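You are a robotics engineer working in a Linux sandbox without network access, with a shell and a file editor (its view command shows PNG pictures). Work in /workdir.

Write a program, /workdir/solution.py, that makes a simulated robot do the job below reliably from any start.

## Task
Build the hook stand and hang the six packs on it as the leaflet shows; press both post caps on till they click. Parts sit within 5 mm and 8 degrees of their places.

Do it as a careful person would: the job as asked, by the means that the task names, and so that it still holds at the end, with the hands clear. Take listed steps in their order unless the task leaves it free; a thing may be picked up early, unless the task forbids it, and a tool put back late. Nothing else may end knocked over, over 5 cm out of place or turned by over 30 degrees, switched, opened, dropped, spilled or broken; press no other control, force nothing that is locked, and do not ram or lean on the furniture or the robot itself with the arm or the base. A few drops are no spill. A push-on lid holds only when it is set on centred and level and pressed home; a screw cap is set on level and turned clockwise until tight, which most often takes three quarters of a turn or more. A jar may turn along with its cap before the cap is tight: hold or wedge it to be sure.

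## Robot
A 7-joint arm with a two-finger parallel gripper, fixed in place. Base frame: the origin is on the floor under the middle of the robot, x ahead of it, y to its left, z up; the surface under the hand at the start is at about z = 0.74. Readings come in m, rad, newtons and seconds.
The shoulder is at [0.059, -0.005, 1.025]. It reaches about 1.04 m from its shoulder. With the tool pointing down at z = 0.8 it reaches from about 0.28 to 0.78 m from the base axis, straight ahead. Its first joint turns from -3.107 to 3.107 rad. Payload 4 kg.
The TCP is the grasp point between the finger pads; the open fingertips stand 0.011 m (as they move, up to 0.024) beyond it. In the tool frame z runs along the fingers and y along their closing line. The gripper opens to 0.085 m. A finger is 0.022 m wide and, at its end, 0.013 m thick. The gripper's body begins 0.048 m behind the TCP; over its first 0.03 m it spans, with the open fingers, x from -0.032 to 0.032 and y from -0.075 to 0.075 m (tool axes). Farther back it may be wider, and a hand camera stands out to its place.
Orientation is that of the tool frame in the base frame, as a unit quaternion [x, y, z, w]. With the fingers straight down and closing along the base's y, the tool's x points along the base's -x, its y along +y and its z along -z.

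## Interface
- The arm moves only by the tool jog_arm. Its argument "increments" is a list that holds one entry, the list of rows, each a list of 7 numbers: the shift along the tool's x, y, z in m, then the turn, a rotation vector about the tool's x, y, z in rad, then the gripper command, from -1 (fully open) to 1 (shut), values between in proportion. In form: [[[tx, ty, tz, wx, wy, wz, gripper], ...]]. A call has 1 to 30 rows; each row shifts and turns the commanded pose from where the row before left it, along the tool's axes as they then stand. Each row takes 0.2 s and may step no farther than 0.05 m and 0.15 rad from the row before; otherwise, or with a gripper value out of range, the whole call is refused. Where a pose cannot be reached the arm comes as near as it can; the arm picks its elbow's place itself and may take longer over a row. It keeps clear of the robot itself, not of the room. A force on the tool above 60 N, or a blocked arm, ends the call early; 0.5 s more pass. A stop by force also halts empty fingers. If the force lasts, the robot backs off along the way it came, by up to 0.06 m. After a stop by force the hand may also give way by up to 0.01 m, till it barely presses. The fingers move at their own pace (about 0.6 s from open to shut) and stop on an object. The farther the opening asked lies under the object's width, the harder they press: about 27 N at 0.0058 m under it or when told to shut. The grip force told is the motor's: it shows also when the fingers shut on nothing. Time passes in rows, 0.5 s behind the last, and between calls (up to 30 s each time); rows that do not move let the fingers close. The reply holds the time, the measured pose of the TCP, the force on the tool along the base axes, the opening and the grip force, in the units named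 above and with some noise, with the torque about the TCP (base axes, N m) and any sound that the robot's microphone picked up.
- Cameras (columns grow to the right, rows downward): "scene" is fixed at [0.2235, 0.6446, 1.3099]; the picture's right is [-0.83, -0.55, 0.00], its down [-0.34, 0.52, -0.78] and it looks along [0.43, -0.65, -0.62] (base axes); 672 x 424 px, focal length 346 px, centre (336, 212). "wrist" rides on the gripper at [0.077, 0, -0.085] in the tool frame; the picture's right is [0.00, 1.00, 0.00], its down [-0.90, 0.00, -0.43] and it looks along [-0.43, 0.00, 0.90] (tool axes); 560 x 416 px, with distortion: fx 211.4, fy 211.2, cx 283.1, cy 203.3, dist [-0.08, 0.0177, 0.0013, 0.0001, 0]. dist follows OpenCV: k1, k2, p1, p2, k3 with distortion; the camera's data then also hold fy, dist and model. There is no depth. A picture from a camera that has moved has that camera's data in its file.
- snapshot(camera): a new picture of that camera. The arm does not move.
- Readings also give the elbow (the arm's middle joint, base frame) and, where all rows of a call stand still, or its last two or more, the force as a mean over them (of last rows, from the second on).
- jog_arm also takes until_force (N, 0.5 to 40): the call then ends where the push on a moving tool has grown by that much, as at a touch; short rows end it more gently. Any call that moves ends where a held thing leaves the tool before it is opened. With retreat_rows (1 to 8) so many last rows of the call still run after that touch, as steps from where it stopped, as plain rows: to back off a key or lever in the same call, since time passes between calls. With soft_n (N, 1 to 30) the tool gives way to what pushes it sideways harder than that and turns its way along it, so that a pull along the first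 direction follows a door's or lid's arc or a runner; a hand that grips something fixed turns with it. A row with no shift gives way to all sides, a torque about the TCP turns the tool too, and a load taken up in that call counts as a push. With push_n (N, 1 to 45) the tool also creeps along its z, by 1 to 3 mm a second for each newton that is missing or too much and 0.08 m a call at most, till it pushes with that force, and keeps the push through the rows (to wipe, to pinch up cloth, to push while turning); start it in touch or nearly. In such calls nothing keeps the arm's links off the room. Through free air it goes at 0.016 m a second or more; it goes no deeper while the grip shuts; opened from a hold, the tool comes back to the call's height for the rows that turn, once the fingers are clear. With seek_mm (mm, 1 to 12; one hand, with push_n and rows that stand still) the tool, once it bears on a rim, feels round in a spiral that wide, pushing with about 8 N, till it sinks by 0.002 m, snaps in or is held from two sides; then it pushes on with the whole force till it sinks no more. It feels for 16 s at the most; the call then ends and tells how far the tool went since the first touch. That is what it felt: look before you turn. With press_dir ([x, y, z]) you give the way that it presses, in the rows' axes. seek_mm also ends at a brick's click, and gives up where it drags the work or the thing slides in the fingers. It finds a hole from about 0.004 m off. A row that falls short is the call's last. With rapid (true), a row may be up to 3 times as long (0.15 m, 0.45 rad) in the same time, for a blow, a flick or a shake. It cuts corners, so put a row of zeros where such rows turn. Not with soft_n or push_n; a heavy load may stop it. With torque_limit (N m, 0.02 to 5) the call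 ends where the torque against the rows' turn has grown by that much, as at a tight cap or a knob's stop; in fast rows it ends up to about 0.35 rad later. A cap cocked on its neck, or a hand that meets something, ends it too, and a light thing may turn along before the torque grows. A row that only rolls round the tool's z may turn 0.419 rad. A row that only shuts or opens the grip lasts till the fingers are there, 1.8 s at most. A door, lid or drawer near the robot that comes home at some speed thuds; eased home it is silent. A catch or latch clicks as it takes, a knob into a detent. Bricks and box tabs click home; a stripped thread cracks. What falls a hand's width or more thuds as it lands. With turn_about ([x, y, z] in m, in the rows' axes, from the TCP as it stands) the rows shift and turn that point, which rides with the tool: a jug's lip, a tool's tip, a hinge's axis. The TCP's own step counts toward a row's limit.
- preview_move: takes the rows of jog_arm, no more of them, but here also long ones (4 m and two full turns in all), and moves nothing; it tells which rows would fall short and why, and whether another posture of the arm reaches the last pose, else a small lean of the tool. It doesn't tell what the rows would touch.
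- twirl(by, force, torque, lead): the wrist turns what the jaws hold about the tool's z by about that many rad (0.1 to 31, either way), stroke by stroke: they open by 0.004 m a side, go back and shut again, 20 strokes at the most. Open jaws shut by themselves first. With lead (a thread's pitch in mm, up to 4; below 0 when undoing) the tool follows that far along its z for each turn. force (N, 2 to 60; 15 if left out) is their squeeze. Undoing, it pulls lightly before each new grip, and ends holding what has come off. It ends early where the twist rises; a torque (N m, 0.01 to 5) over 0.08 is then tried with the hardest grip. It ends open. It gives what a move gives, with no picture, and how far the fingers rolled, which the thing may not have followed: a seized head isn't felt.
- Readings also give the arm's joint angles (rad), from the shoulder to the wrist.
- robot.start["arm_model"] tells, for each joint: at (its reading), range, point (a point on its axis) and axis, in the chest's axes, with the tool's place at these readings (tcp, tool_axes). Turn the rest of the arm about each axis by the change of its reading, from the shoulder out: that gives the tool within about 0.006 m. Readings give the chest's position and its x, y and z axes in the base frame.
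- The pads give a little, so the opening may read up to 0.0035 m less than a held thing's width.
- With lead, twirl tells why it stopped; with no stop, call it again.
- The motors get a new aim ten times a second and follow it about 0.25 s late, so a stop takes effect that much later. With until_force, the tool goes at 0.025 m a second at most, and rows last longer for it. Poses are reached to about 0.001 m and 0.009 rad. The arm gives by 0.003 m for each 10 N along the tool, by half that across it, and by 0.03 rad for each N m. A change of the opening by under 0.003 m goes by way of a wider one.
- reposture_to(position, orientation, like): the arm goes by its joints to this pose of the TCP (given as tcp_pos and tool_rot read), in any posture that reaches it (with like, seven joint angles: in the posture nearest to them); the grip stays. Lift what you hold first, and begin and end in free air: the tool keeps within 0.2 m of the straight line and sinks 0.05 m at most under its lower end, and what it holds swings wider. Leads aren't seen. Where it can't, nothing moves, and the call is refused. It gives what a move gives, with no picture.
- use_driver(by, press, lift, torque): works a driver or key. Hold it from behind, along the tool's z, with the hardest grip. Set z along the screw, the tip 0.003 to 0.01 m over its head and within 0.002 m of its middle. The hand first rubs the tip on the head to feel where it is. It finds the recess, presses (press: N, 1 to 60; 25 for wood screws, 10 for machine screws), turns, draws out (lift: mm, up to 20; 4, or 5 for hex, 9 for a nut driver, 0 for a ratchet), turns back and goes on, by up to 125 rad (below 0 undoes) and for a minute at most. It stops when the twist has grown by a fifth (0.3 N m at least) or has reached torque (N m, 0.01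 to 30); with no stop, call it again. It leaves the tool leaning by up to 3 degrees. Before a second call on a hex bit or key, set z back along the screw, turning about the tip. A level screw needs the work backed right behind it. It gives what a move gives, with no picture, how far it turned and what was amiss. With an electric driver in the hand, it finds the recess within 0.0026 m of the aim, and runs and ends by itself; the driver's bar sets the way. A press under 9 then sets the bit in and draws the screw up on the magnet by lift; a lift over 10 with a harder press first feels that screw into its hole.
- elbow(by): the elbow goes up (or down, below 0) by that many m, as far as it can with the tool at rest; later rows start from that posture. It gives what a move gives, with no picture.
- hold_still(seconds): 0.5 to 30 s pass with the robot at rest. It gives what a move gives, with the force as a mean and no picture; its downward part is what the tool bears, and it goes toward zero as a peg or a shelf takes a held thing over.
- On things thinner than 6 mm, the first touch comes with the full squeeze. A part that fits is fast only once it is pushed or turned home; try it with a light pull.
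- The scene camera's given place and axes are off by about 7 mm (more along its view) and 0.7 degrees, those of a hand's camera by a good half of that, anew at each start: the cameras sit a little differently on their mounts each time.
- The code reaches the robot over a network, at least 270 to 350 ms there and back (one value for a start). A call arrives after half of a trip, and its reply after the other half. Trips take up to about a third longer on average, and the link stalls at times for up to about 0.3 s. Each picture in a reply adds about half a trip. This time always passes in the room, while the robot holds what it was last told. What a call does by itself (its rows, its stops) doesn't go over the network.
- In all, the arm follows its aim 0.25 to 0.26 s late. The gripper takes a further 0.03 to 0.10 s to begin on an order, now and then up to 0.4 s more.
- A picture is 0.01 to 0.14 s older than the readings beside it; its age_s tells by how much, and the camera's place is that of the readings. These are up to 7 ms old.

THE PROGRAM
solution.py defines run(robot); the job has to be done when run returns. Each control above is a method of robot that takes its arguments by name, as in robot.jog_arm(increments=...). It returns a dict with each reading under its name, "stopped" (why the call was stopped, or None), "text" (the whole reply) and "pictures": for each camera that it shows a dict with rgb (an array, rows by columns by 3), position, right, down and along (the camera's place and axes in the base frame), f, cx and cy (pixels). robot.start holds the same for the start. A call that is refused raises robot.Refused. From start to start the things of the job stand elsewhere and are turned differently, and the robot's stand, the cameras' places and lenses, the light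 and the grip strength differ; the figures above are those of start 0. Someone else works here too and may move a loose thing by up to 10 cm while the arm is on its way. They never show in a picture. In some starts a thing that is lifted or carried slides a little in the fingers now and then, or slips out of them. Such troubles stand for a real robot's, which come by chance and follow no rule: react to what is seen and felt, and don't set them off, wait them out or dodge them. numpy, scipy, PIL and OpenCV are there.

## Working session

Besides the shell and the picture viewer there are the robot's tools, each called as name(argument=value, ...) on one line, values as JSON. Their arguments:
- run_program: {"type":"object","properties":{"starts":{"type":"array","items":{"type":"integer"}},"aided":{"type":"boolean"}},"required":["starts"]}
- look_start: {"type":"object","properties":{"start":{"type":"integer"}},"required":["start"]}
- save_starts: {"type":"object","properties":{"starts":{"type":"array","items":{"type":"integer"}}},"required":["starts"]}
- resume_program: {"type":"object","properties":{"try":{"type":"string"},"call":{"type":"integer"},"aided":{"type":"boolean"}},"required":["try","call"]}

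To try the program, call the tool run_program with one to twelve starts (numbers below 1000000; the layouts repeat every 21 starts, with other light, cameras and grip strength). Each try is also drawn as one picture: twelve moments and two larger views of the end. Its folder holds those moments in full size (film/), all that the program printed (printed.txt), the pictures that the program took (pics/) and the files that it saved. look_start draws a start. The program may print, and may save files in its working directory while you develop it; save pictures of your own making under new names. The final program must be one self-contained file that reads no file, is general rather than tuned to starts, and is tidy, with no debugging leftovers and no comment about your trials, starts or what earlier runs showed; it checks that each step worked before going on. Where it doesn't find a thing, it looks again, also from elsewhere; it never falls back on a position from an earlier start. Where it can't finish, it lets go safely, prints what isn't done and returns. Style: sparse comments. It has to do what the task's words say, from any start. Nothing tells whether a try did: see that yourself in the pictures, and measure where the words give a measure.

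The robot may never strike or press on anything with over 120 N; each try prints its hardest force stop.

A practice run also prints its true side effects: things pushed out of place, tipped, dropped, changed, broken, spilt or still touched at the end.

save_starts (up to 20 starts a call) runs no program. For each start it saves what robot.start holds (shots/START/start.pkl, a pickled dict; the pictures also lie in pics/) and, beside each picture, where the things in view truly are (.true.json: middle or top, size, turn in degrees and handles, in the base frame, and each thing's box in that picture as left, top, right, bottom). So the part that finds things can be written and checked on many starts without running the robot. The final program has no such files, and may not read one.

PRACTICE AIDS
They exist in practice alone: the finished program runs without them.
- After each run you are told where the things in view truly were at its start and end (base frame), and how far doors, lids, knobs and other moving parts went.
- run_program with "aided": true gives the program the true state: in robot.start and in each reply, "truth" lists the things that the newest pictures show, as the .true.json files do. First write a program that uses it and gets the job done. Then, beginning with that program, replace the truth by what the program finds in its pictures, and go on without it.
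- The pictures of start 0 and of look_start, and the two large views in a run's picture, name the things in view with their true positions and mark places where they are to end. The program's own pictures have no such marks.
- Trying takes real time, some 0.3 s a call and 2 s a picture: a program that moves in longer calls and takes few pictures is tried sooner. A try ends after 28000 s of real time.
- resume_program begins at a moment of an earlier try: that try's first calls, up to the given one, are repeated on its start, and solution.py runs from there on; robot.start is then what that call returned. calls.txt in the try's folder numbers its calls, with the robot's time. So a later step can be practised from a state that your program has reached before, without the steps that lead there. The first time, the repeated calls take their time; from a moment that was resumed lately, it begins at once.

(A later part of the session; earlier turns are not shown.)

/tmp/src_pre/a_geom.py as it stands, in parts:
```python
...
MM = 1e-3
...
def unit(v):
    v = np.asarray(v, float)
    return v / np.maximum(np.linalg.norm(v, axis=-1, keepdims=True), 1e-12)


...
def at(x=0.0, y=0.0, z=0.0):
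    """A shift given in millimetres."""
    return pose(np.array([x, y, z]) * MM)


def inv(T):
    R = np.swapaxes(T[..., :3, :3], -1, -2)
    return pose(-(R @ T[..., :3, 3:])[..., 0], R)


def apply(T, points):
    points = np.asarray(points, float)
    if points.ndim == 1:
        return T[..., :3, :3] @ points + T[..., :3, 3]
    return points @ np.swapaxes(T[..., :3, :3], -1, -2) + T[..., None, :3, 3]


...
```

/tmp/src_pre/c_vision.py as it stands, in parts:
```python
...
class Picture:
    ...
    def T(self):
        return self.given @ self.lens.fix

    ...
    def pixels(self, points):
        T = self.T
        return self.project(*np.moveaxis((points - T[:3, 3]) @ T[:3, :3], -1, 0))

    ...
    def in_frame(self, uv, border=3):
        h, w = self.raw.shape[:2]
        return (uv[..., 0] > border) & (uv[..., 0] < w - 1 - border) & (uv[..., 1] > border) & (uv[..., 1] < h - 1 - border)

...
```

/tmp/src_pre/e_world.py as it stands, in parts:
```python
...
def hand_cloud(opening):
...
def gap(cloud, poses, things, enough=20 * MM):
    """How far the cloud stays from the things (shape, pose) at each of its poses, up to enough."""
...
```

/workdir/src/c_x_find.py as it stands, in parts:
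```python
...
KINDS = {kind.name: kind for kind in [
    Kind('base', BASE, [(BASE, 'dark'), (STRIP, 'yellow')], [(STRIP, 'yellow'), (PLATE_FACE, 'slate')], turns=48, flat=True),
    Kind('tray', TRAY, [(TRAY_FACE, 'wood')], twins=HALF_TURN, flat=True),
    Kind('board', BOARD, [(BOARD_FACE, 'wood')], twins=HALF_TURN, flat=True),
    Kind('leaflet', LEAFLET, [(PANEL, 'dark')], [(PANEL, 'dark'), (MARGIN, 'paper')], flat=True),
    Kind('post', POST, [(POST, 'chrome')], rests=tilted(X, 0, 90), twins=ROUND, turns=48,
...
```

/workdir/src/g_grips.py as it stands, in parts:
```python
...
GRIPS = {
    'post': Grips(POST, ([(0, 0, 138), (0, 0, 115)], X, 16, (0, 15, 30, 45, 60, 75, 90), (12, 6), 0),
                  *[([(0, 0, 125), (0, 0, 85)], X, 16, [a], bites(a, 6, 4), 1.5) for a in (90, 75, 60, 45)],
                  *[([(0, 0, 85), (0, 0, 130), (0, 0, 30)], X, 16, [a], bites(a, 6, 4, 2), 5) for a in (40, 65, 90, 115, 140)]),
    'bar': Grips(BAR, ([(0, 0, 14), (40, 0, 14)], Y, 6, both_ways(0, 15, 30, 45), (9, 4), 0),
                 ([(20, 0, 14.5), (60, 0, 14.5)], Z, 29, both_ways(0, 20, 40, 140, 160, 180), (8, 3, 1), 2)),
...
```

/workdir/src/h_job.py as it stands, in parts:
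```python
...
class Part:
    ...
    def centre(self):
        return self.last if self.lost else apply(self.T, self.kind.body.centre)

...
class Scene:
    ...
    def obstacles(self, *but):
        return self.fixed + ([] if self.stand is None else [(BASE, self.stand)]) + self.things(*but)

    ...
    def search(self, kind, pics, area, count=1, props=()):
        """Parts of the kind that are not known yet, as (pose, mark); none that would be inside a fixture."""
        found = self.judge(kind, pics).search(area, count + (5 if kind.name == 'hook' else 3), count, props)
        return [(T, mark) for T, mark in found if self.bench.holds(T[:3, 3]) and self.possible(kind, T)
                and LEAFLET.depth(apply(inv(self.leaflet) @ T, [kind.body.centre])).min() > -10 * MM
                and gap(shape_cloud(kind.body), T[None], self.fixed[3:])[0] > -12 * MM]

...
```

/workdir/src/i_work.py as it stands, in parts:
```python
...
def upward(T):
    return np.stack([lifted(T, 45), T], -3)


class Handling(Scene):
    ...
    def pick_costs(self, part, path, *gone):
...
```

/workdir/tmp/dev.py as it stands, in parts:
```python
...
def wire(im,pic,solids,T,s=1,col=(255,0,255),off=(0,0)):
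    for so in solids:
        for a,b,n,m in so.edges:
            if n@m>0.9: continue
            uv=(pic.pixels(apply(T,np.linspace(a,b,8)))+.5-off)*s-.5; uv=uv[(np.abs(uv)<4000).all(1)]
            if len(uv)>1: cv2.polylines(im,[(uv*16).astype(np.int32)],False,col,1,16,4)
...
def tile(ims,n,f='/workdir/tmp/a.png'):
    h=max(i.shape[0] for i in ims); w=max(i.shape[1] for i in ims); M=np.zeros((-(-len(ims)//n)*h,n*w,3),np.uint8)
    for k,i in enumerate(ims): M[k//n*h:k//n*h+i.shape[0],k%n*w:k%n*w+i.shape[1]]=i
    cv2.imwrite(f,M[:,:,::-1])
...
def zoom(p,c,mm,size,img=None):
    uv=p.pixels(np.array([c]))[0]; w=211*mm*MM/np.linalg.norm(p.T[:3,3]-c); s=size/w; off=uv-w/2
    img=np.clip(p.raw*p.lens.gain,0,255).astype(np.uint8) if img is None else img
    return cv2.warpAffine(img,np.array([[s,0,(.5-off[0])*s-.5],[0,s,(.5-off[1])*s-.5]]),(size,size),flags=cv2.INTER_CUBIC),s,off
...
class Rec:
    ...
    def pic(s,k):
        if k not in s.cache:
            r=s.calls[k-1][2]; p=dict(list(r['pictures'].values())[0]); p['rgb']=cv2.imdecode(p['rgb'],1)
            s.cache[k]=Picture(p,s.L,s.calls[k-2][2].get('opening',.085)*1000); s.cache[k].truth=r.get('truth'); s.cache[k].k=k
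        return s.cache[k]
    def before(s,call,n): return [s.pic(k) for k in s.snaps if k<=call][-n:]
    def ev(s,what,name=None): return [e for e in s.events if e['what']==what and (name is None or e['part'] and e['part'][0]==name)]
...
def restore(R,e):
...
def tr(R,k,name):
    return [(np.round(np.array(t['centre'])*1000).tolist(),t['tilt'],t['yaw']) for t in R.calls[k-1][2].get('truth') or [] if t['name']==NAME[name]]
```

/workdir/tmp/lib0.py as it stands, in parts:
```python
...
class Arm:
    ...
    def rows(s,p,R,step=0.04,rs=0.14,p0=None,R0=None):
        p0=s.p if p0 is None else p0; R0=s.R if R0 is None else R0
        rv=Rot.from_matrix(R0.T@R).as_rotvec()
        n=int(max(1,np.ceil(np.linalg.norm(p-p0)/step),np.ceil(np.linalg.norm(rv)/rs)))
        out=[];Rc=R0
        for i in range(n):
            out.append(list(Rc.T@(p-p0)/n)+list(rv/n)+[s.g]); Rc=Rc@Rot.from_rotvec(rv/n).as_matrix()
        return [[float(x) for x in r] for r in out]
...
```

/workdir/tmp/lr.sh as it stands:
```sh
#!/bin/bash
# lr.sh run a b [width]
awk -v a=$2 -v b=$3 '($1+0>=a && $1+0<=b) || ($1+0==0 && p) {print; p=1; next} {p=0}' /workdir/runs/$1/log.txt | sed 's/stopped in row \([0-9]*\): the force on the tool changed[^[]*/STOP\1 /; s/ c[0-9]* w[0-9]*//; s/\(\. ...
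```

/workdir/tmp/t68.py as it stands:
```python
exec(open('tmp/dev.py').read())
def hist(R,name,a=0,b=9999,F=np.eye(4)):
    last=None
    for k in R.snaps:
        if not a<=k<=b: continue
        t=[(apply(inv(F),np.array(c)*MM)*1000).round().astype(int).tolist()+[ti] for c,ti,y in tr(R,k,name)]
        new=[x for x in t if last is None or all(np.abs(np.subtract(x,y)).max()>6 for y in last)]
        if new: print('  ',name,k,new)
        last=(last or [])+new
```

```bash
cd /workdir; tmp/lr.sh 019_start148 72 200 140 | grep -v "site\|review\|neighbour" | head -50; ls runs/019_start148/film
```

```text
72 181s STAGED post [98.0 -543.4 317.1] 
73 186s TROUBLE the part left the fingers None 
82 217s candidate post 0.45 [0.5 -0.1 0.7]  <err 18.6,1.6,7.3 t86/90>
89 237s inspect post 0.33 0.61 True  <err -0.3,0.9,-0.2 t90/90>
89 237s --- a post 
96 261s inspect post 0.55 0.55 True  <err -0.7,1.1,-0.1 t90/90>
96 261s blocked post inf bar 
103 294s inspect bar 0.86 0.86 True  <err -1.1,1.0,0.3 t0/0>
103 294s move bar False 
103 294s blocked bar inf post 
110 317s inspect post 0.51 0.53 True  <err -0.8,0.8,-0.1 t90/90>
110 317s move post False 
110 317s TROUBLE there is no room for the hand None 
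111 324s --- a post 
119 337s inspect post 0.57 0.54 True  <err -0.3,1.0,0.1 t90/90>
119 337s blocked post inf bar 
127 378s inspect bar 0.85 0.85 True  <err -1.2,1.1,0.1 t0/0>
127 378s move bar False 
127 378s blocked bar inf post 
134 400s inspect post 0.57 0.56 True  <err -0.7,1.1,0.0 t90/90>
134 400s move post False 
134 400s TROUBLE there is no room for the hand None 
135 407s --- a post 
143 420s inspect post 0.58 0.59 True  <err -0.0,1.0,-0.0 t90/90>
143 420s blocked post inf bar 
151 449s inspect bar 0.87 0.87 True  <err -1.0,1.1,0.3 t0/0>
151 449s move bar False 
151 449s blocked bar inf post 
158 471s inspect post 0.52 0.45 True  <err -0.8,1.2,-0.0 t90/90>
165 485s candidate post 0.43 [0.5 -0.1 0.7]  <err 18.5,2.0,4.2 t88/90>
172 502s inspect post 0.46 0.53 0.57 0.56 True  <err -0.1,1.4,0.6 t91/90>
172 502s candidate post 0.27 [0.3 0.0 0.7]  <err -98.6,178.3,81.6 t25/90>
179 521s inspect post 0.09 0.00 0.12 0.04 True  <err -120.9,198.8,80.9 t10/90>
179 521s candidate post 0.27 [0.5 -0.1 0.7]  <err 85.7,-11.7,89.2 t7/90>
186 536s inspect post 0.19 0.59 0.11 0.41 True  <err 0.2,4.2,1.0 t91/90>
186 536s move post False 
186 536s TROUBLE there is no room for the hand None 
187 544s --- a post 
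194 559s inspect post 0.49 0.47 True  <err -0.6,1.0,0.0 t90/90>
200 575s candidate post 0.61 [0.3 -0.1 0.7]  <err 0.0,3.0,2.2 t88/90>
00_0s.png
01_62s.png
02_150s.png
03_260s.png
04_456s.png
05_702s.png
06_981s.png
07_1281s.png
08_1589s.png
09_1962s.png
10_2417s.png
11_2910s.png
```

```bash
cd /workdir; export OMP_NUM_THREADS=1 OPENBLAS_NUM_THREADS=1; cat > tmp/t93.py <<'E'
exec(open('tmp/t68.py').read())
# usage: t93 name mm run:call ...   shows the inspect pictures of the last inspect at or before the call
name,mm=sys.argv[1],float(sys.argv[2]); ims=[]
for a in sys.argv[3:]:
    run,c=a.split(':'); R=Rec(run); e=[e for e in R.ev('inspect',name) if e['call']<=int(c)][-1]; T=e['part'][1]; K=KINDS[name]
    print(a,e['call'],(apply(inv(e['board']),apply(T,K.body.centre))*1000).round(),(e['board'][:3,:3].T@T[:3,2]).round(2),[( (apply(inv(e['board']),np.array(c)*MM)*1000).round().tolist(),t,y) for c,t,y in tr(R,[k for k in R.snaps if k<=e['call']][-1],name)])
    for p in R.before(e['call'],2):
        im,s,off=zoom(p,apply(T,K.body.centre),mm,400); wire(im,p,K.body.solids[:8],T,s,off=off); ims.append(im)
tile(ims,4)
E
python3 tmp/t93.py post 330 019_start148:110 019_start149:349 019_start155:349 019_start158:300
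```

```text
019_start148:110 110 [-34.  56.  16.] [-1.   -0.03 -0.  ] [([-33.0, 56.0, 16.0], 90, 88.0), ([121.0, -62.0, 105.0], 0, -93.0)]
019_start149:349 336 [ 10. 339.  14.] [-0.08 -1.   -0.  ] [([6.0, -7.0, 99.0], 25, -55.0), ([117.0, 409.0, 105.0], 0, -65.0)]
019_start155:349 342 [ -6. -12.  16.] [-1. -0. -0.] [([-10.0, 419.0, 105.0], 0, -83.0), ([-9.0, -11.0, 16.0], 90, 91.0)]
019_start158:300 293 [-155.  328.   93.] [ 0.34 -0.13  0.93] [([136.0, -184.0, 8.0], 90, 68.0), ([121.0, -62.0, 105.0], 0, -94.0)]
```

View /workdir/tmp/a.png

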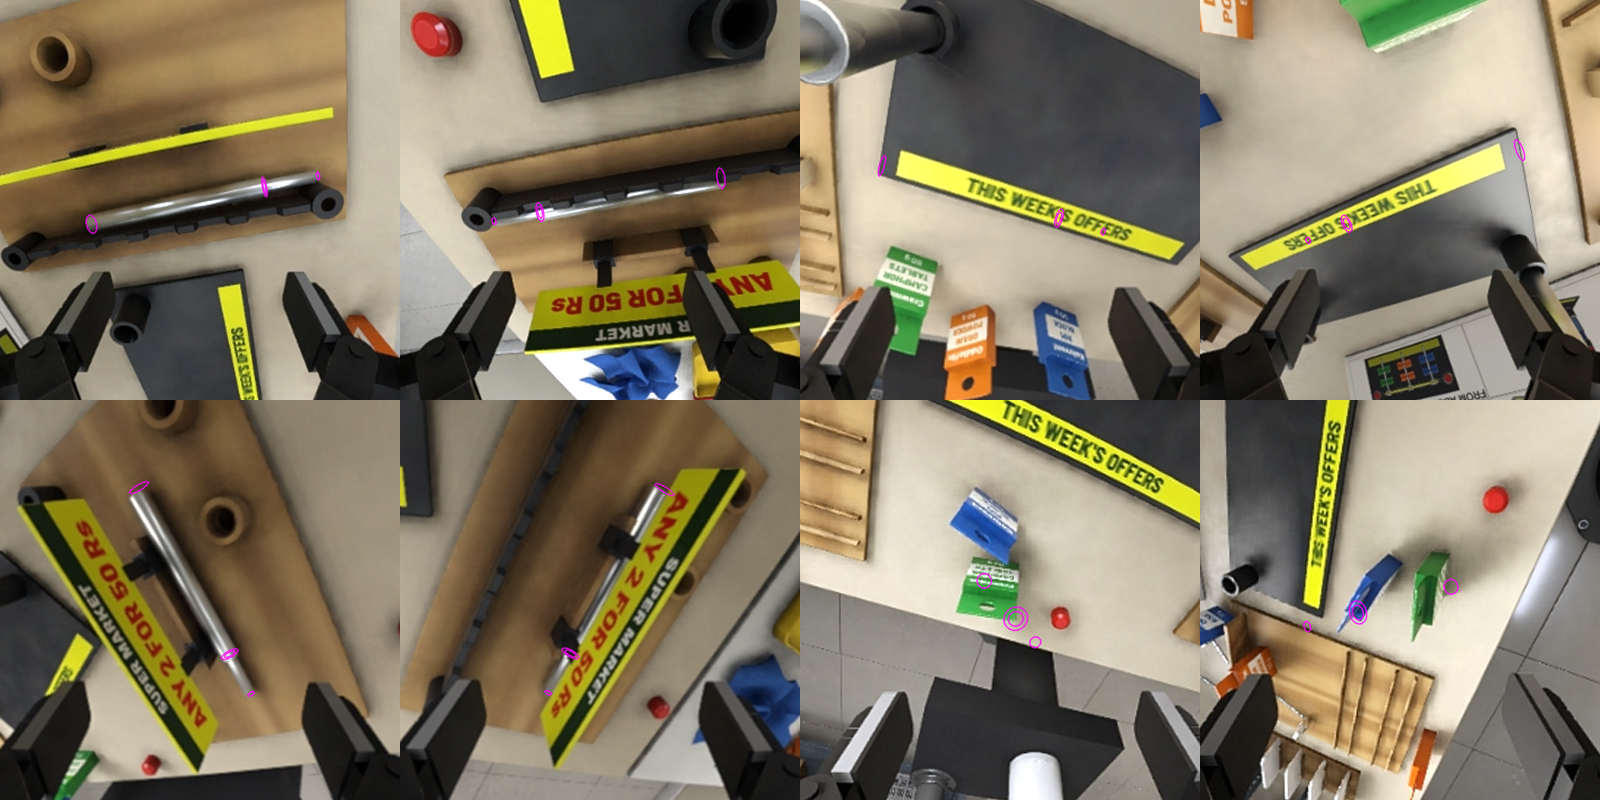

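```bash
cd /workdir; export OMP_NUM_THREADS=1 OPENBLAS_NUM_THREADS=1; sed -i "s/e\['board'\]/e[os.environ.get('F','board')]/g" tmp/t93.py; F=tray python3 tmp/t93.py hook 220 019_start152:378 019_start153:375; tmp/lr.sh 019_start153 350 600 130 | grep -v "site\|review\|neighbour" | head -40
```

```text
019_start152:378 378 [165. 161.  12.] [-0.15  0.95  0.27] [([165.0, 160.0, 11.0], 75, 167.0), ([26.0, -307.0, 179.0], 2, -137.0), ([-53.0, -304.0, 179.0], 2, -137.0)]
019_start153:375 375 [179.  63.  10.] [ 0.99 -0.15 -0.  ] [([45.0, -235.0, 178.0], 3, -46.0), ([178.0, 62.0, 10.0], 90, -56.0), ([45.0, -314.0, 178.0], 3, -46.0)]
350 777s in hand 0.58 0.58 [-0.0 0.0 0.0 -0.3 -0.6 0.1]  <err -0.1,0.8,-0.0 t0/1>
350 777s stand 0.93 0.58 [0.3 -0.3 0.0 -0.0 -0.0 -0.6] 
354 785s in 0 True [0.3 0.3 -0.9 4.6 2.1 -2.0] [0.0 -0.3 0.8] False 
367 808s lean 0.64 [0.4 38.9 172.0] 
367 808s sight hook 0.52 0.69 0.31 [-0.6 -0.1 -0.2 4.8 0.4 2.3]  <err 0.1,0.7,-1.0 t3/3>
367 808s --- a hook 
375 823s inspect hook 0.57 0.48 True  <err -0.3,1.3,-0.0 t90/90>
375 823s blocked hook inf None 
375 823s TROUBLE there is no room for the hand None 
384 838s lean 0.55 [-0.2 38.9 172.0] 
384 838s sight hook 0.56 1.59 0.92 [0.6 0.1 -0.4 9.2 4.3 12.5]  <err 0.3,1.4,-1.4 t3/3>
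391 852s lean 0.67 [0.4 39.0 172.0] 
391 852s sight hook 0.51 0.45 0.28 [-0.1 -0.2 -0.0 4.2 0.1 -2.4]  <err 0.3,0.5,-0.8 t3/3>
391 852s --- a hook 
399 870s inspect hook 0.51 0.50 True  <err -1.2,1.0,-0.1 t90/90>
399 870s blocked hook inf None 
399 870s TROUBLE there is no room for the hand None 
408 886s lean 0.51 [-0.2 38.9 172.0] 
408 886s sight hook 0.55 1.42 0.90 [0.5 -0.1 -0.3 6.9 4.2 13.6]  <err 0.1,1.5,-1.2 t3/3>
415 899s lean 0.62 [0.3 39.2 172.0] 
415 899s sight hook 0.49 0.55 0.38 [-0.3 -0.2 -0.1 6.1 0.7 2.4]  <err 0.3,0.7,-0.9 t3/3>
415 899s --- a hook 
425 921s inspect hook 0.50 0.47 True  <err -1.0,0.9,-0.1 t90/90>
432 933s candidate hook 0.58 [0.1 0.8 0.7]  <err -1.1,0.4,5.4 t72/90>
440 946s inspect hook 0.50 0.48 0.48 0.49 True  <err -0.5,0.8,4.3 t75/90>
447 970s candidate hook 0.43 [0.1 0.8 0.7]  <err -0.9,0.9,-0.1 t90/90>
455 991s inspect hook 0.49 0.53 0.53 0.48 True  <err -0.7,1.1,0.8 t90/90>
455 991s candidate hook 0.29 [0.0 0.9 0.7]  <err -165.2,71.1,22.9 t4/90>
462 1003s inspect hook 0.23 0.24 0.25 0.28 True  <err -161.2,75.4,50.8 t144/90>
462 1003s candidate hook 0.22 [-0.0 0.8 0.7]  <err -182.3,86.3,20.6 t14/90>
469 1014s inspect hook 0.00 0.15 0.17 0.29 True  <err -160.3,76.3,31.6 t9/90>
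475 1026s candidate hook 0.19 [0.3 0.5 0.9]  <err 24.1,27.0,45.2 t48/3>
482 1045s inspect hook 0.00 0.12 0.09 0.02 True  <err 28.7,37.9,9.2 t7/3>
482 1045s candidate hook 0.13 [0.3 0.5 0.8]  <err 33.0,30.5,5.9 t15/3>
482 1045s candidate hook 0.12 [0.5 0.6 0.9]  <err 178.8,105.6,3.4 t86/3>
489 1058s candidate hook 0.43 [0.1 0.8 0.7]  <err -0.7,1.0,-0.2 t90/90>
497 1082s inspect hook 0.50 0.54 0.54 0.12 True  <err -0.3,1.1,0.7 t91/90>
497 1082s candidate hook 0.30 [0.0 0.9 0.7]  <err -161.6,86.0,64.5 t49/90>
505 1095s inspect hook 0.22 0.30 0.36 0.29 True  <err -163.4,84.5,63.7 t52/90>
505 1095s candidate hook 0.28 [-0.0 0.8 0.7]  <err -210.0,56.5,43.9 t51/90>
```

View /workdir/tmp/a.png

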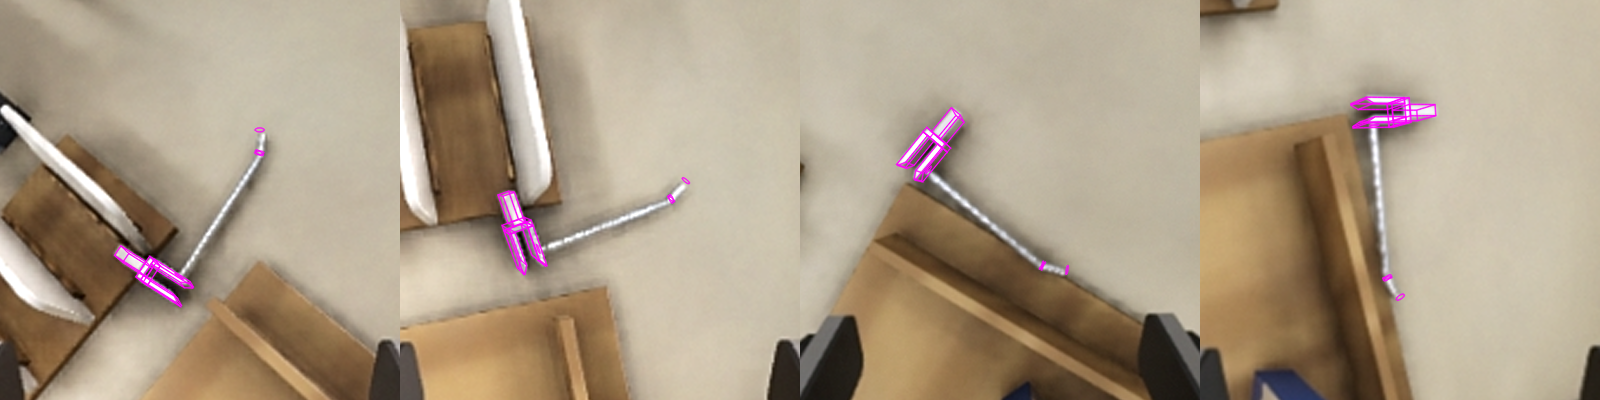

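```bash
cd /workdir; export OMP_NUM_THREADS=1 OPENBLAS_NUM_THREADS=1; cat > tmp/t94.py <<'E'
exec(open('tmp/t68.py').read())
def why(j,part,tools,widths,things):
    arm=j.arm; end=tools
    far=np.linalg.norm(end[:,:3,3]-arm.kin.hand*end[:,:3,2]-arm.kin.shoulder,axis=1)-(arm.kin.upper+arm.kin.fore)
    g=np.array([gap(hand_cloud(w+8),np.array([T,T@at(z=-20)]),things,12*MM).min() for T,w in zip(tools,widths)])
    g0=np.array([gap(hand_cloud(w),np.array([T]),things,12*MM).min() for T,w in zip(tools,widths)])
    return far,np.minimum(g,g0)
if __name__=='__main__':
  for a in sys.argv[1:]:
    run,c=a.split(':'); R=Rec(run); e=[e for e in R.ev('inspect') if e['call']<=int(c)][-1]; j=restore(R,e); part=j.parts[e['part'][2]]; part.T=e['part'][1]
    G=GRIPS[part.kind.name]; things=j.obstacles(part)
    print(a,'r',np.hypot(*part.centre[:2]).round(3),'radial in tray frame',(j.tray[:3,:3].T@unit(part.centre*[1,1,0])).round(2),'pick',j.pick_costs(part,upward(part.T))[0].min())
    tools=part.T@G.T; far,g=why(j,part,tools,G.width,things); up=tools[:,2,2]<0.05
    print(' reach ok',(up&(far<0)).sum(),'room ok',(up&(g>1.5*MM)).sum(),'both',(up&(far<0)&(g>1.5*MM)).sum())
    k=np.nonzero(up&(far<0))[0]; k=k[np.argsort(-g[k])[:4]]
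    for i in k: print('  reachable',i,G.width[i],'far',round(far[i]*1000),'gap',round(g[i]*1000,1),'z',(j.tray[:3,:3].T@tools[i,:3,2]).round(2),'at',(G.T[i,:3,3]*1000).round())
    k=np.nonzero(up&(g>1.5*MM))[0]; k=k[np.argsort(far[k])[:4]]
    for i in k: print('  roomy',i,G.width[i],'far',round(far[i]*1000),'gap',round(g[i]*1000,1),'z',(j.tray[:3,:3].T@tools[i,:3,2]).round(2),'at',(G.T[i,:3,3]*1000).round())
E
python3 tmp/t94.py 019_start152:378 019_start153:375; cat src/d_kin.py | sed -n 1,95p
```

```text
019_start152:378 r 0.923 radial in tray frame [0.81 0.58 0.  ] pick inf
 reach ok 14 room ok 9 both 0
  reachable 250 5.0 far -25 gap -1.1 z [ 0.61  0.31 -0.73] at [-22. -56.   8.]
  reachable 251 5.0 far -25 gap -2.5 z [ 0.61  0.31 -0.73] at [-22. -56.   8.]
  reachable 243 5.0 far -44 gap -3.9 z [ 0.61  0.31 -0.73] at [-22. -33.   8.]
  reachable 242 5.0 far -44 gap -3.9 z [ 0.61  0.31 -0.73] at [-22. -33.   8.]
  roomy 226 5.0 far 61 gap 2.8 z [ 0.22  0.3  -0.93] at [-25. -46.   8.]
  roomy 227 5.0 far 61 gap 2.8 z [ 0.22  0.3  -0.93] at [-25. -46.   8.]
  roomy 210 5.0 far 142 gap 3.6 z [-0.12  0.25 -0.96] at [-23. -30.   8.]
  roomy 211 5.0 far 142 gap 3.6 z [-0.12  0.25 -0.96] at [-23. -30.   8.]
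019_start153:375 r 0.842 radial in tray frame [0.85 0.52 0.  ] pick inf
 reach ok 58 room ok 24 both 0
  reachable 124 12.8 far -7 gap -1.7 z [ 0.7  -0.11 -0.71] at [-22.   0.   9.]
  reachable 123 12.8 far -6 gap -1.8 z [ 0.7  -0.11 -0.71] at [-19.   0.  12.]
  reachable 122 12.8 far -6 gap -2.0 z [ 0.7  -0.11 -0.71] at [-19.   0.  12.]
  reachable 125 12.8 far -7 gap -2.4 z [ 0.7  -0.11 -0.71] at [-22.   0.   9.]
  roomy 79 12.8 far 30 gap 5.4 z [ 0.49 -0.08 -0.87] at [-23.   0.  14.]
  roomy 78 12.8 far 30 gap 5.4 z [ 0.49 -0.08 -0.87] at [-23.   0.  14.]
  roomy 77 12.8 far 31 gap 1.9 z [ 0.49 -0.08 -0.87] at [-19.   0.  16.]
  roomy 76 12.8 far 31 gap 1.9 z [ 0.49 -0.08 -0.87] at [-19.   0.  16.]

# ---------------------------------------------------------------- kinematics

def euler(R, way):
    """Turns about z, y and z that make up R; way is the sign of the middle one."""
    return np.c_[heading(R[:, :, 2] * np.reshape(way, (-1, 1))), way * np.arccos(np.clip(R[:, 2, 2], -1, 1)),
                 np.arctan2(R[:, 2, 1] * way, -R[:, 2, 0] * way)]


class Kinematics:
    def __init__(self, start):
        m = start['arm_model']
        chest = pose(start['chest position'], np.array(start['chest axes']).T)
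        self.lo, self.hi = np.array(m['range']).T
        self.lo, self.hi = self.lo + 0.06, self.hi - 0.06
        tool = chest @ pose(m['tcp'], Rotation.from_matrix(np.array(m['tool_axes']).T).as_matrix())
        self._set(apply(chest, m['point']), unit(np.array(m['axis']) @ chest[:3, :3].T), tool)
        tool, points, axes = self.forward(-np.array([m['at']]))
        self._set(points[0], axes[0], tool[0])
        height = self.points[:, 2]
        self.upper, self.fore, self.hand = height[3] - height[1], height[5] - height[3], tool[0, 2, 3] - height[5]
        self.shoulder = np.r_[self.points[0, :2], height[1]]

    def _set(self, points, axes, tool):
        self.points, self.axes, self.tool = points, axes, tool
        self.skew = np.array([np.cross(np.eye(3), a) for a in axes])

    def forward(self, q):
        R, t = np.tile(np.eye(3), (len(q), 1, 1)), np.zeros((len(q), 3))
        points, axes = [], []
        for K, p, a, angle in zip(self.skew, self.points, self.axes, q.T[:, :, None, None]):
            points.append(R @ p + t)
            axes.append(R @ a)
            R = R @ (np.eye(3) + np.sin(angle) * K + (1 - np.cos(angle)) * (K @ K))
            t = points[-1] - R @ p
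        return pose(t, R) @ self.tool, np.stack(points, 1), np.stack(axes, 1)

    def guesses(self, T):
        """Angles of an arm without offsets, for several swings of the elbow and both ways of the wrist."""
        w = T[:, :3, 3] - self.hand * T[:, :3, 2] - self.shoulder
        far = np.linalg.norm(w, axis=1)
        bend = np.arccos(np.clip((far ** 2 - self.upper ** 2 - self.fore ** 2) / (2 * self.upper * self.fore), -0.9, 0.99))
        lift = np.arccos(w[:, 2] / far) - np.arctan2(self.fore * np.sin(bend), self.upper + self.fore * np.cos(bend))
        found = []
        for swing in (0, 0.25, -0.25, 0.5, -0.5, 0.9, -0.9):
            upper = turn(unit(w) * swing) @ (rot(Z, heading(w)) @ rot(Y, lift))[:, :3, :3]
            wrist = np.swapaxes(upper @ rot(Y, bend)[:, :3, :3], 1, 2) @ T[:, :3, :3] @ self.tool[:3, :3].T
            shoulder = euler(upper, np.where(np.cos(heading(upper[:, :, 2]) - heading(w)) < -0.5, -1, 1))
            found += [np.c_[shoulder, bend, euler(wrist, way)] for way in (1, -1)]
        return np.stack(found, 1) * np.sign(self.axes[:, 1] + self.axes[:, 2]), far < self.upper + self.fore

    def postures(self, T, near, tries=3):
        """The best few sets of angles for each pose, with their costs; inf where a pose is not reached."""
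        q, within = self.guesses(T)
        beyond = np.maximum(np.maximum(self.lo - q, q - self.hi), 0).sum(-1)
        q = np.clip(q, self.lo, self.hi)
        order = np.argsort(self.cost(q, near) + 20 * beyond, axis=1)[:, :tries]
        q = np.take_along_axis(q, order[:, :, None], 1)
        use = within[:, None] & (np.take_along_axis(beyond, order, 1) < 0.2)
        cost = np.full(use.shape, np.inf)
        if use.any():
            q[use], reached = self.solve(T[np.nonzero(use)[0]], q[use], 5, relax=False)
            cost[use] = np.where(reached, self.cost(q[use], near), np.inf)
        return q, cost

    def cost(self, q, near):
        return self.strain(q) + 0.15 * np.abs(q - near).max(-1)

    def solve(self, T, q, rounds=16, relax=True):
        """Angles near q for the poses T, and whether each pose is reached."""
        mid, half = (self.hi + self.lo) / 2, (self.hi - self.lo) / 2
        for k in range(rounds + 1):
            now, points, axes = self.forward(q)
            spin = Rotation.from_matrix(T[:, :3, :3] @ np.swapaxes(now[:, :3, :3], 1, 2)).as_rotvec()
            error = np.c_[T[:, :3, 3] - now[:, :3, 3], 0.3 * spin]
            if k == rounds:
                return q, np.linalg.norm(error, axis=1) < 1 * MM
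            J = np.concatenate([np.cross(axes, now[:, None, :3, 3] - points), 0.3 * axes], 2)
            u = (q - mid) / half
            free = J * (1.02 - np.abs(u) ** 8)[:, :, None]
            back = free @ np.linalg.inv(np.swapaxes(J, 1, 2) @ free + 1e-4 * np.eye(6))
            ease = (-0.25 * u ** 9 - 0.05 * q * (np.arange(7) == 2)) * (relax and k < rounds - 5)
            step = ease + (back @ (error - (ease[:, None] @ J)[:, 0])[:, :, None])[:, :, 0]
            q = np.clip(q + step / np.maximum(1, np.abs(step).max(1, keepdims=True) / 0.35), self.lo, self.hi)

    def strain(self, q):
        """A cost that grows near the joints' ends, the stretched elbow and the straight wrist."""
        room = np.minimum(q - self.lo, self.hi - q)
        return (np.exp(-room / 0.15).sum(-1) + 1.5 * np.exp(-(q[..., 5] / 0.3) ** 2) + 0.3 * np.abs(q[..., 2])
                + 0.6 * (q[..., 5] < 0))
```

```bash
cd /workdir; export OMP_NUM_THREADS=1 OPENBLAS_NUM_THREADS=1; tmp/lr.sh 019_start158 83 720 110 | grep -v "site\|review\|neighbour" | awk 'NR<14' ; tmp/lr.sh 019_start158 83 720 150 | grep -v "site\|review\|neighbour" | tail -16; tmp/lr.sh 019_start158 83 720 | grep -c "inspect post"; cat > tmp/t95.py <<'E'
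exec(open('tmp/t68.py').read())
run,name,a,n,mm=sys.argv[1],sys.argv[2],int(sys.argv[3]),int(sys.argv[4]),float(sys.argv[5]); R=Rec(run); ims=[]; pick=int(os.environ.get('I',0))
near=np.array(eval(os.environ['AT']))
for k in [k for k in R.snaps if k>a]:
    p=R.pic(k); t=[np.array(c)*MM for c,_,_ in tr(R,k,name) if np.linalg.norm(np.array(c)*MM-near)<.06]
    if t and p.in_frame(p.pixels(np.array(t)))[0]:
        im=zoom(p,t[0],mm,400)[0]; cv2.putText(im,str(k),(5,20),0,.6,(255,0,255),2); ims.append(im)
    if len(ims)>=n: break
tile(ims,4)
E
python3 - <<'E'
exec(open('tmp/t68.py').read())
R=Rec('019_start158'); hist(R,'post',83,720); R=Rec('019_start149'); hist(R,'post',100,1058)
E
```

```text
83 196s STAGED post [73.1 -670.9 333.3] 
84 202s TROUBLE the part left the fingers None 
94 216s inspect post 0.20 0.00 0.14 0.15 True  <err -80.9,7.9,-0.2 t0/0>
100 229s candidate post 0.38 [0.5 -0.3 0.7]  <err -13.7,4.5,4.2 t94/90>
108 248s inspect post 0.36 0.32 0.35 0.43 True  <err 3.1,-2.7,7.5 t85/90>
108 248s candidate post 0.26 [0.5 -0.1 0.7]  <err -84.9,62.4,0.1 t7/0>
116 263s inspect post 0.18 0.00 0.23 0.11 True  <err -67.7,62.6,-0.0 t8/0>
116 263s candidate post 0.25 [0.5 -0.0 0.7]  <err -159.0,194.9,-8.5 t12/0>
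122 276s inspect post 0.17 0.00 0.19 0.10 True  <err -140.7,246.2,-0.9 t5/0>
129 295s candidate post 0.29 [0.8 -0.0 0.7]  <err 137.7,191.6,-4.0 t3/0>
138 320s inspect post 0.23 0.27 0.27 0.17 True  <err 146.0,205.6,-10.0 t17/0>
138 320s candidate post 0.24 [0.5 -0.1 0.7]  <err -80.0,50.3,-0.0 t2/0>
146 334s inspect post 0.19 0.00 0.20 0.21 True  <err -120.2,79.5,-19.9 t84/0>
632 1543s inspect post 0.06 0.14 0.10 0.16 True  <err -5.7,834.5,-16.9 t154/0>
640 1561s candidate post 0.26 [0.6 0.4 0.7]  <err 7.7,710.7,-0.1 t2/0>
648 1584s inspect post 0.30 True  <err 5.7,712.0,-0.3 t0/0>
648 1584s candidate post 0.19 [0.7 0.6 0.7]  <err -45.6,841.4,-94.4 t90/0>
656 1598s inspect post 0.00 0.13 0.22 0.12 True  <err -50.3,846.2,-77.6 t84/0>
656 1598s candidate post 0.13 [0.5 0.6 0.8]  <err -30.3,849.3,-58.5 t102/0>
664 1620s candidate post 0.11 [0.4 0.5 0.7]  <err -141.5,796.7,-93.5 t88/0>
672 1642s candidate post 0.36 [0.5 -0.3 0.7]  <err -3.4,4.0,13.9 t82/90>
680 1666s inspect post 0.38 0.40 0.39 0.40 True  <err -8.0,1.7,0.1 t90/90>
688 1685s candidate post 0.22 [0.6 -0.2 0.7]  <err 0.1,-18.6,0.3 t4/0>
695 1703s inspect post 0.25 0.33 0.32 0.25 False  <err -5.5,-12.8,0.1 t6/0>
701 1714s plan post 7.92 54 False 78 0.15 
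706 1733s pick post 54 0.78 [0.4 1.8] [-3.5 5.1 6.5 36.8 28.1 -1.1]  <err -1.4,1.2,-0.1 t90/90>
710 1740s grip None 16 15.50 27.00 [0.0 0.5 -0.2] [-0.5 0.1 -0.2 1.8 3.2 -4.5] 
711 1742s TROUBLE the part cannot be put there as it is held None 
719 1765s in hand 0.75 0.75 [-0.3 -0.0 0.0 0.3 -5.2 0.3]  <err -0.7,0.5,-0.7 t0/0>
53
   post 90 [[674, -363, 748, 90], [669, -241, 845, 0]]
   post 719 [[415, 8, 885, 0]]
   post 103 [[525, -277, 845, 0], [602, 193, 845, 0]]
   post 115 [[491, -223, 839, 25]]
```

```bash
cd /workdir; export OMP_NUM_THREADS=1 OPENBLAS_NUM_THREADS=1; AT='[.674,-.363,.748]' python3 tmp/t95.py 019_start158 post 90 4 260; cp tmp/a.png tmp/b.png;  AT='[.491,-.223,.839]' python3 tmp/t95.py 019_start149 post 108 4 300; python3 -c "
import cv2,numpy as np
cv2.imwrite('tmp/a.png',np.vstack([cv2.imread('tmp/b.png'),cv2.imread('tmp/a.png')]))"; tmp/lr.sh 019_start149 107 240 110 | grep -v "site\|review\|neighbour" | head -20
```

```text
107 259s STAGED post [23.8 -644.9 241.3] 
108 263s TROUBLE the part left the fingers None 
119 288s inspect post 0.18 0.00 0.00 0.40 True  <err -44.9,29.1,-15.2 t61/25>
126 301s candidate post 0.52 [0.5 -0.1 0.7]  <err -37.7,103.6,-79.7 t86/25>
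134 318s inspect post 0.00 0.20 0.00 0.22 True  <err -28.7,59.7,-9.2 t38/25>
134 318s candidate post 0.26 [0.5 -0.1 0.7]  <err 2.8,25.9,6.2 t6/25>
142 334s inspect post 0.18 0.00 0.25 0.28 True  <err -12.1,32.1,0.1 t25/25>
150 352s candidate post 0.27 [0.4 -0.2 0.7]  <err -33.1,21.1,6.8 t5/25>
156 369s inspect post 0.21 0.20 0.23 0.11 True  <err -18.1,12.6,6.0 t10/25>
156 369s candidate post 0.19 [0.3 -0.3 0.7]  <err -181.8,-21.6,-85.0 t86/25>
164 390s inspect post 0.01 0.09 0.03 0.09 True  <err -188.4,18.7,-84.7 t91/25>
164 390s candidate post 0.17 [0.7 -0.0 0.7]  <err 230.7,118.0,1.2 t4/25>
171 410s candidate post 0.24 [0.4 -0.2 0.7]  <err -32.5,21.1,6.8 t5/25>
178 432s inspect post 0.22 0.28 0.25 0.29 True  <err 2.9,18.8,-35.8 t61/25>
178 432s candidate post 0.17 [0.3 -0.1 0.7]  <err -182.6,-45.8,-85.7 t92/25>
184 448s candidate post 0.24 [0.7 -0.0 0.7]  <err 119.1,-189.3,-7.8 t7/0>
192 470s inspect post 0.23 0.29 0.28 0.14 True  <err 121.2,-150.8,-7.7 t6/0>
192 470s candidate post 0.23 [0.4 -0.2 0.7]  <err -0.5,-0.4,6.9 t5/25>
200 484s inspect post 0.23 0.00 0.33 0.22 True  <err 2.5,13.4,6.1 t9/25>
200 484s candidate post 0.18 [0.3 -0.1 0.7]  <err -182.7,-15.5,-82.3 t93/25>
```

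View /workdir/tmp/a.png

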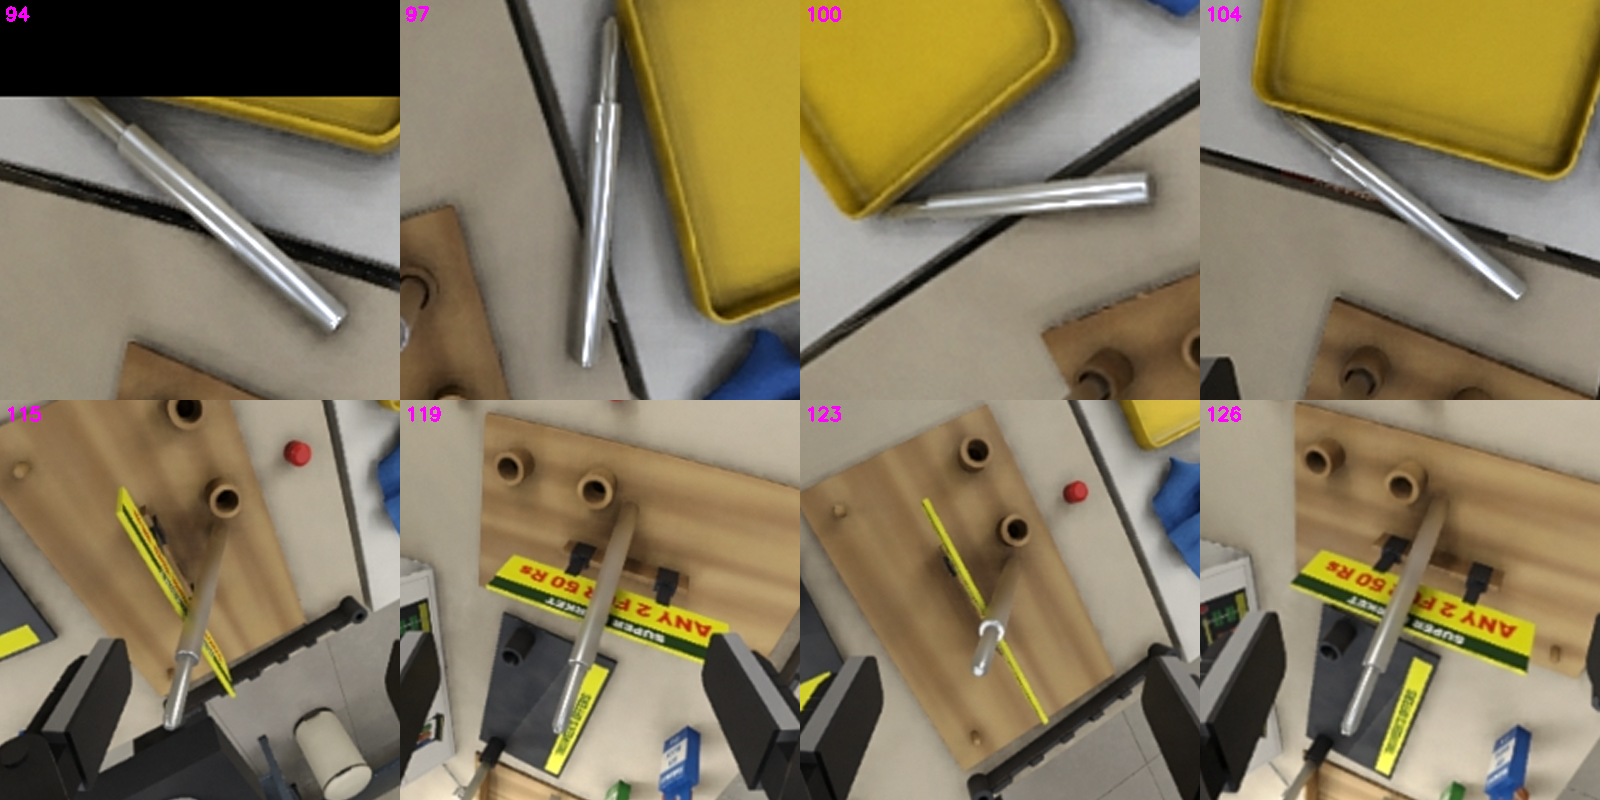

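```bash
cd /workdir; python3 - <<'E'
import glob,re,collections
tot=collections.Counter(); picks=collections.Counter(); rows=[]
for f in sorted(glob.glob('runs/01[5-9]_*/log.txt')):
    L=open(f).read().split('\n'); kind=g=None; n=0; out=[]
    for i,l in enumerate(L):
        m=re.search(r' pick (\w+) (\d+)',l)
        if m: kind,g=m[1],m[2]; t0=int(l.split()[1][:-1]); c0=int(l.split()[0]); picks[kind]+=1; n+=1
        if 'left the fingers' in l and 'STAGED' not in L[i-1] and 'STAGED' not in L[i-2]:
            tot[kind]+=1; out.append(f"{kind}{g}:{'T' if 'repost' in L[i-1] else 'J'}")
    rows.append((f.split('/')[1][:3]+'_'+f.split('start')[1][:3],n,' '.join(out)))
print(tot,picks,len(rows)); print('; '.join(f'{a} {n} {o}' for a,n,o in rows if o))
E
```

```text
Counter({'post': 13, 'hook': 11, 'sign': 3, 'cap': 3, 'blue': 3, 'orange': 3, 'green': 2, 'bar': 2}) Counter({'hook': 226, 'post': 188, 'cap': 135, 'green': 111, 'blue': 98, 'orange': 95, 'bar': 66, 'sign': 66}) 58
015_108 11 hook2:T; 015_112 21 post0:T post22:J green167:T; 015_113 19 post0:T; 015_118 9 hook90:T; 015_120 19 bar30:J hook10:J; 016_106 27 hook10:T sign5:T; 016_118 9 post62:J; 016_122 13 cap35:T cap33:T; 017_108 23 post54:T; 017_112 25 post1:T post55:J hook10:J hook188:T; 017_113 11 hook10:T; 017_118 23 blue26:J orange175:T; 017_120 21 hook10:T orange184:T; 017_124 23 orange165:T sign6:T; 018_130 25 post151:J post146:J post151:J post151:T; 018_133 18 hook7:T; 018_143 26 cap34:T blue6:T; 018_144 37 post1:T hook11:T hook10:T blue8:T sign63:T; 019_147 21 bar172:J; 019_150 22 green167:T; 019_155 4 post1:T
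```

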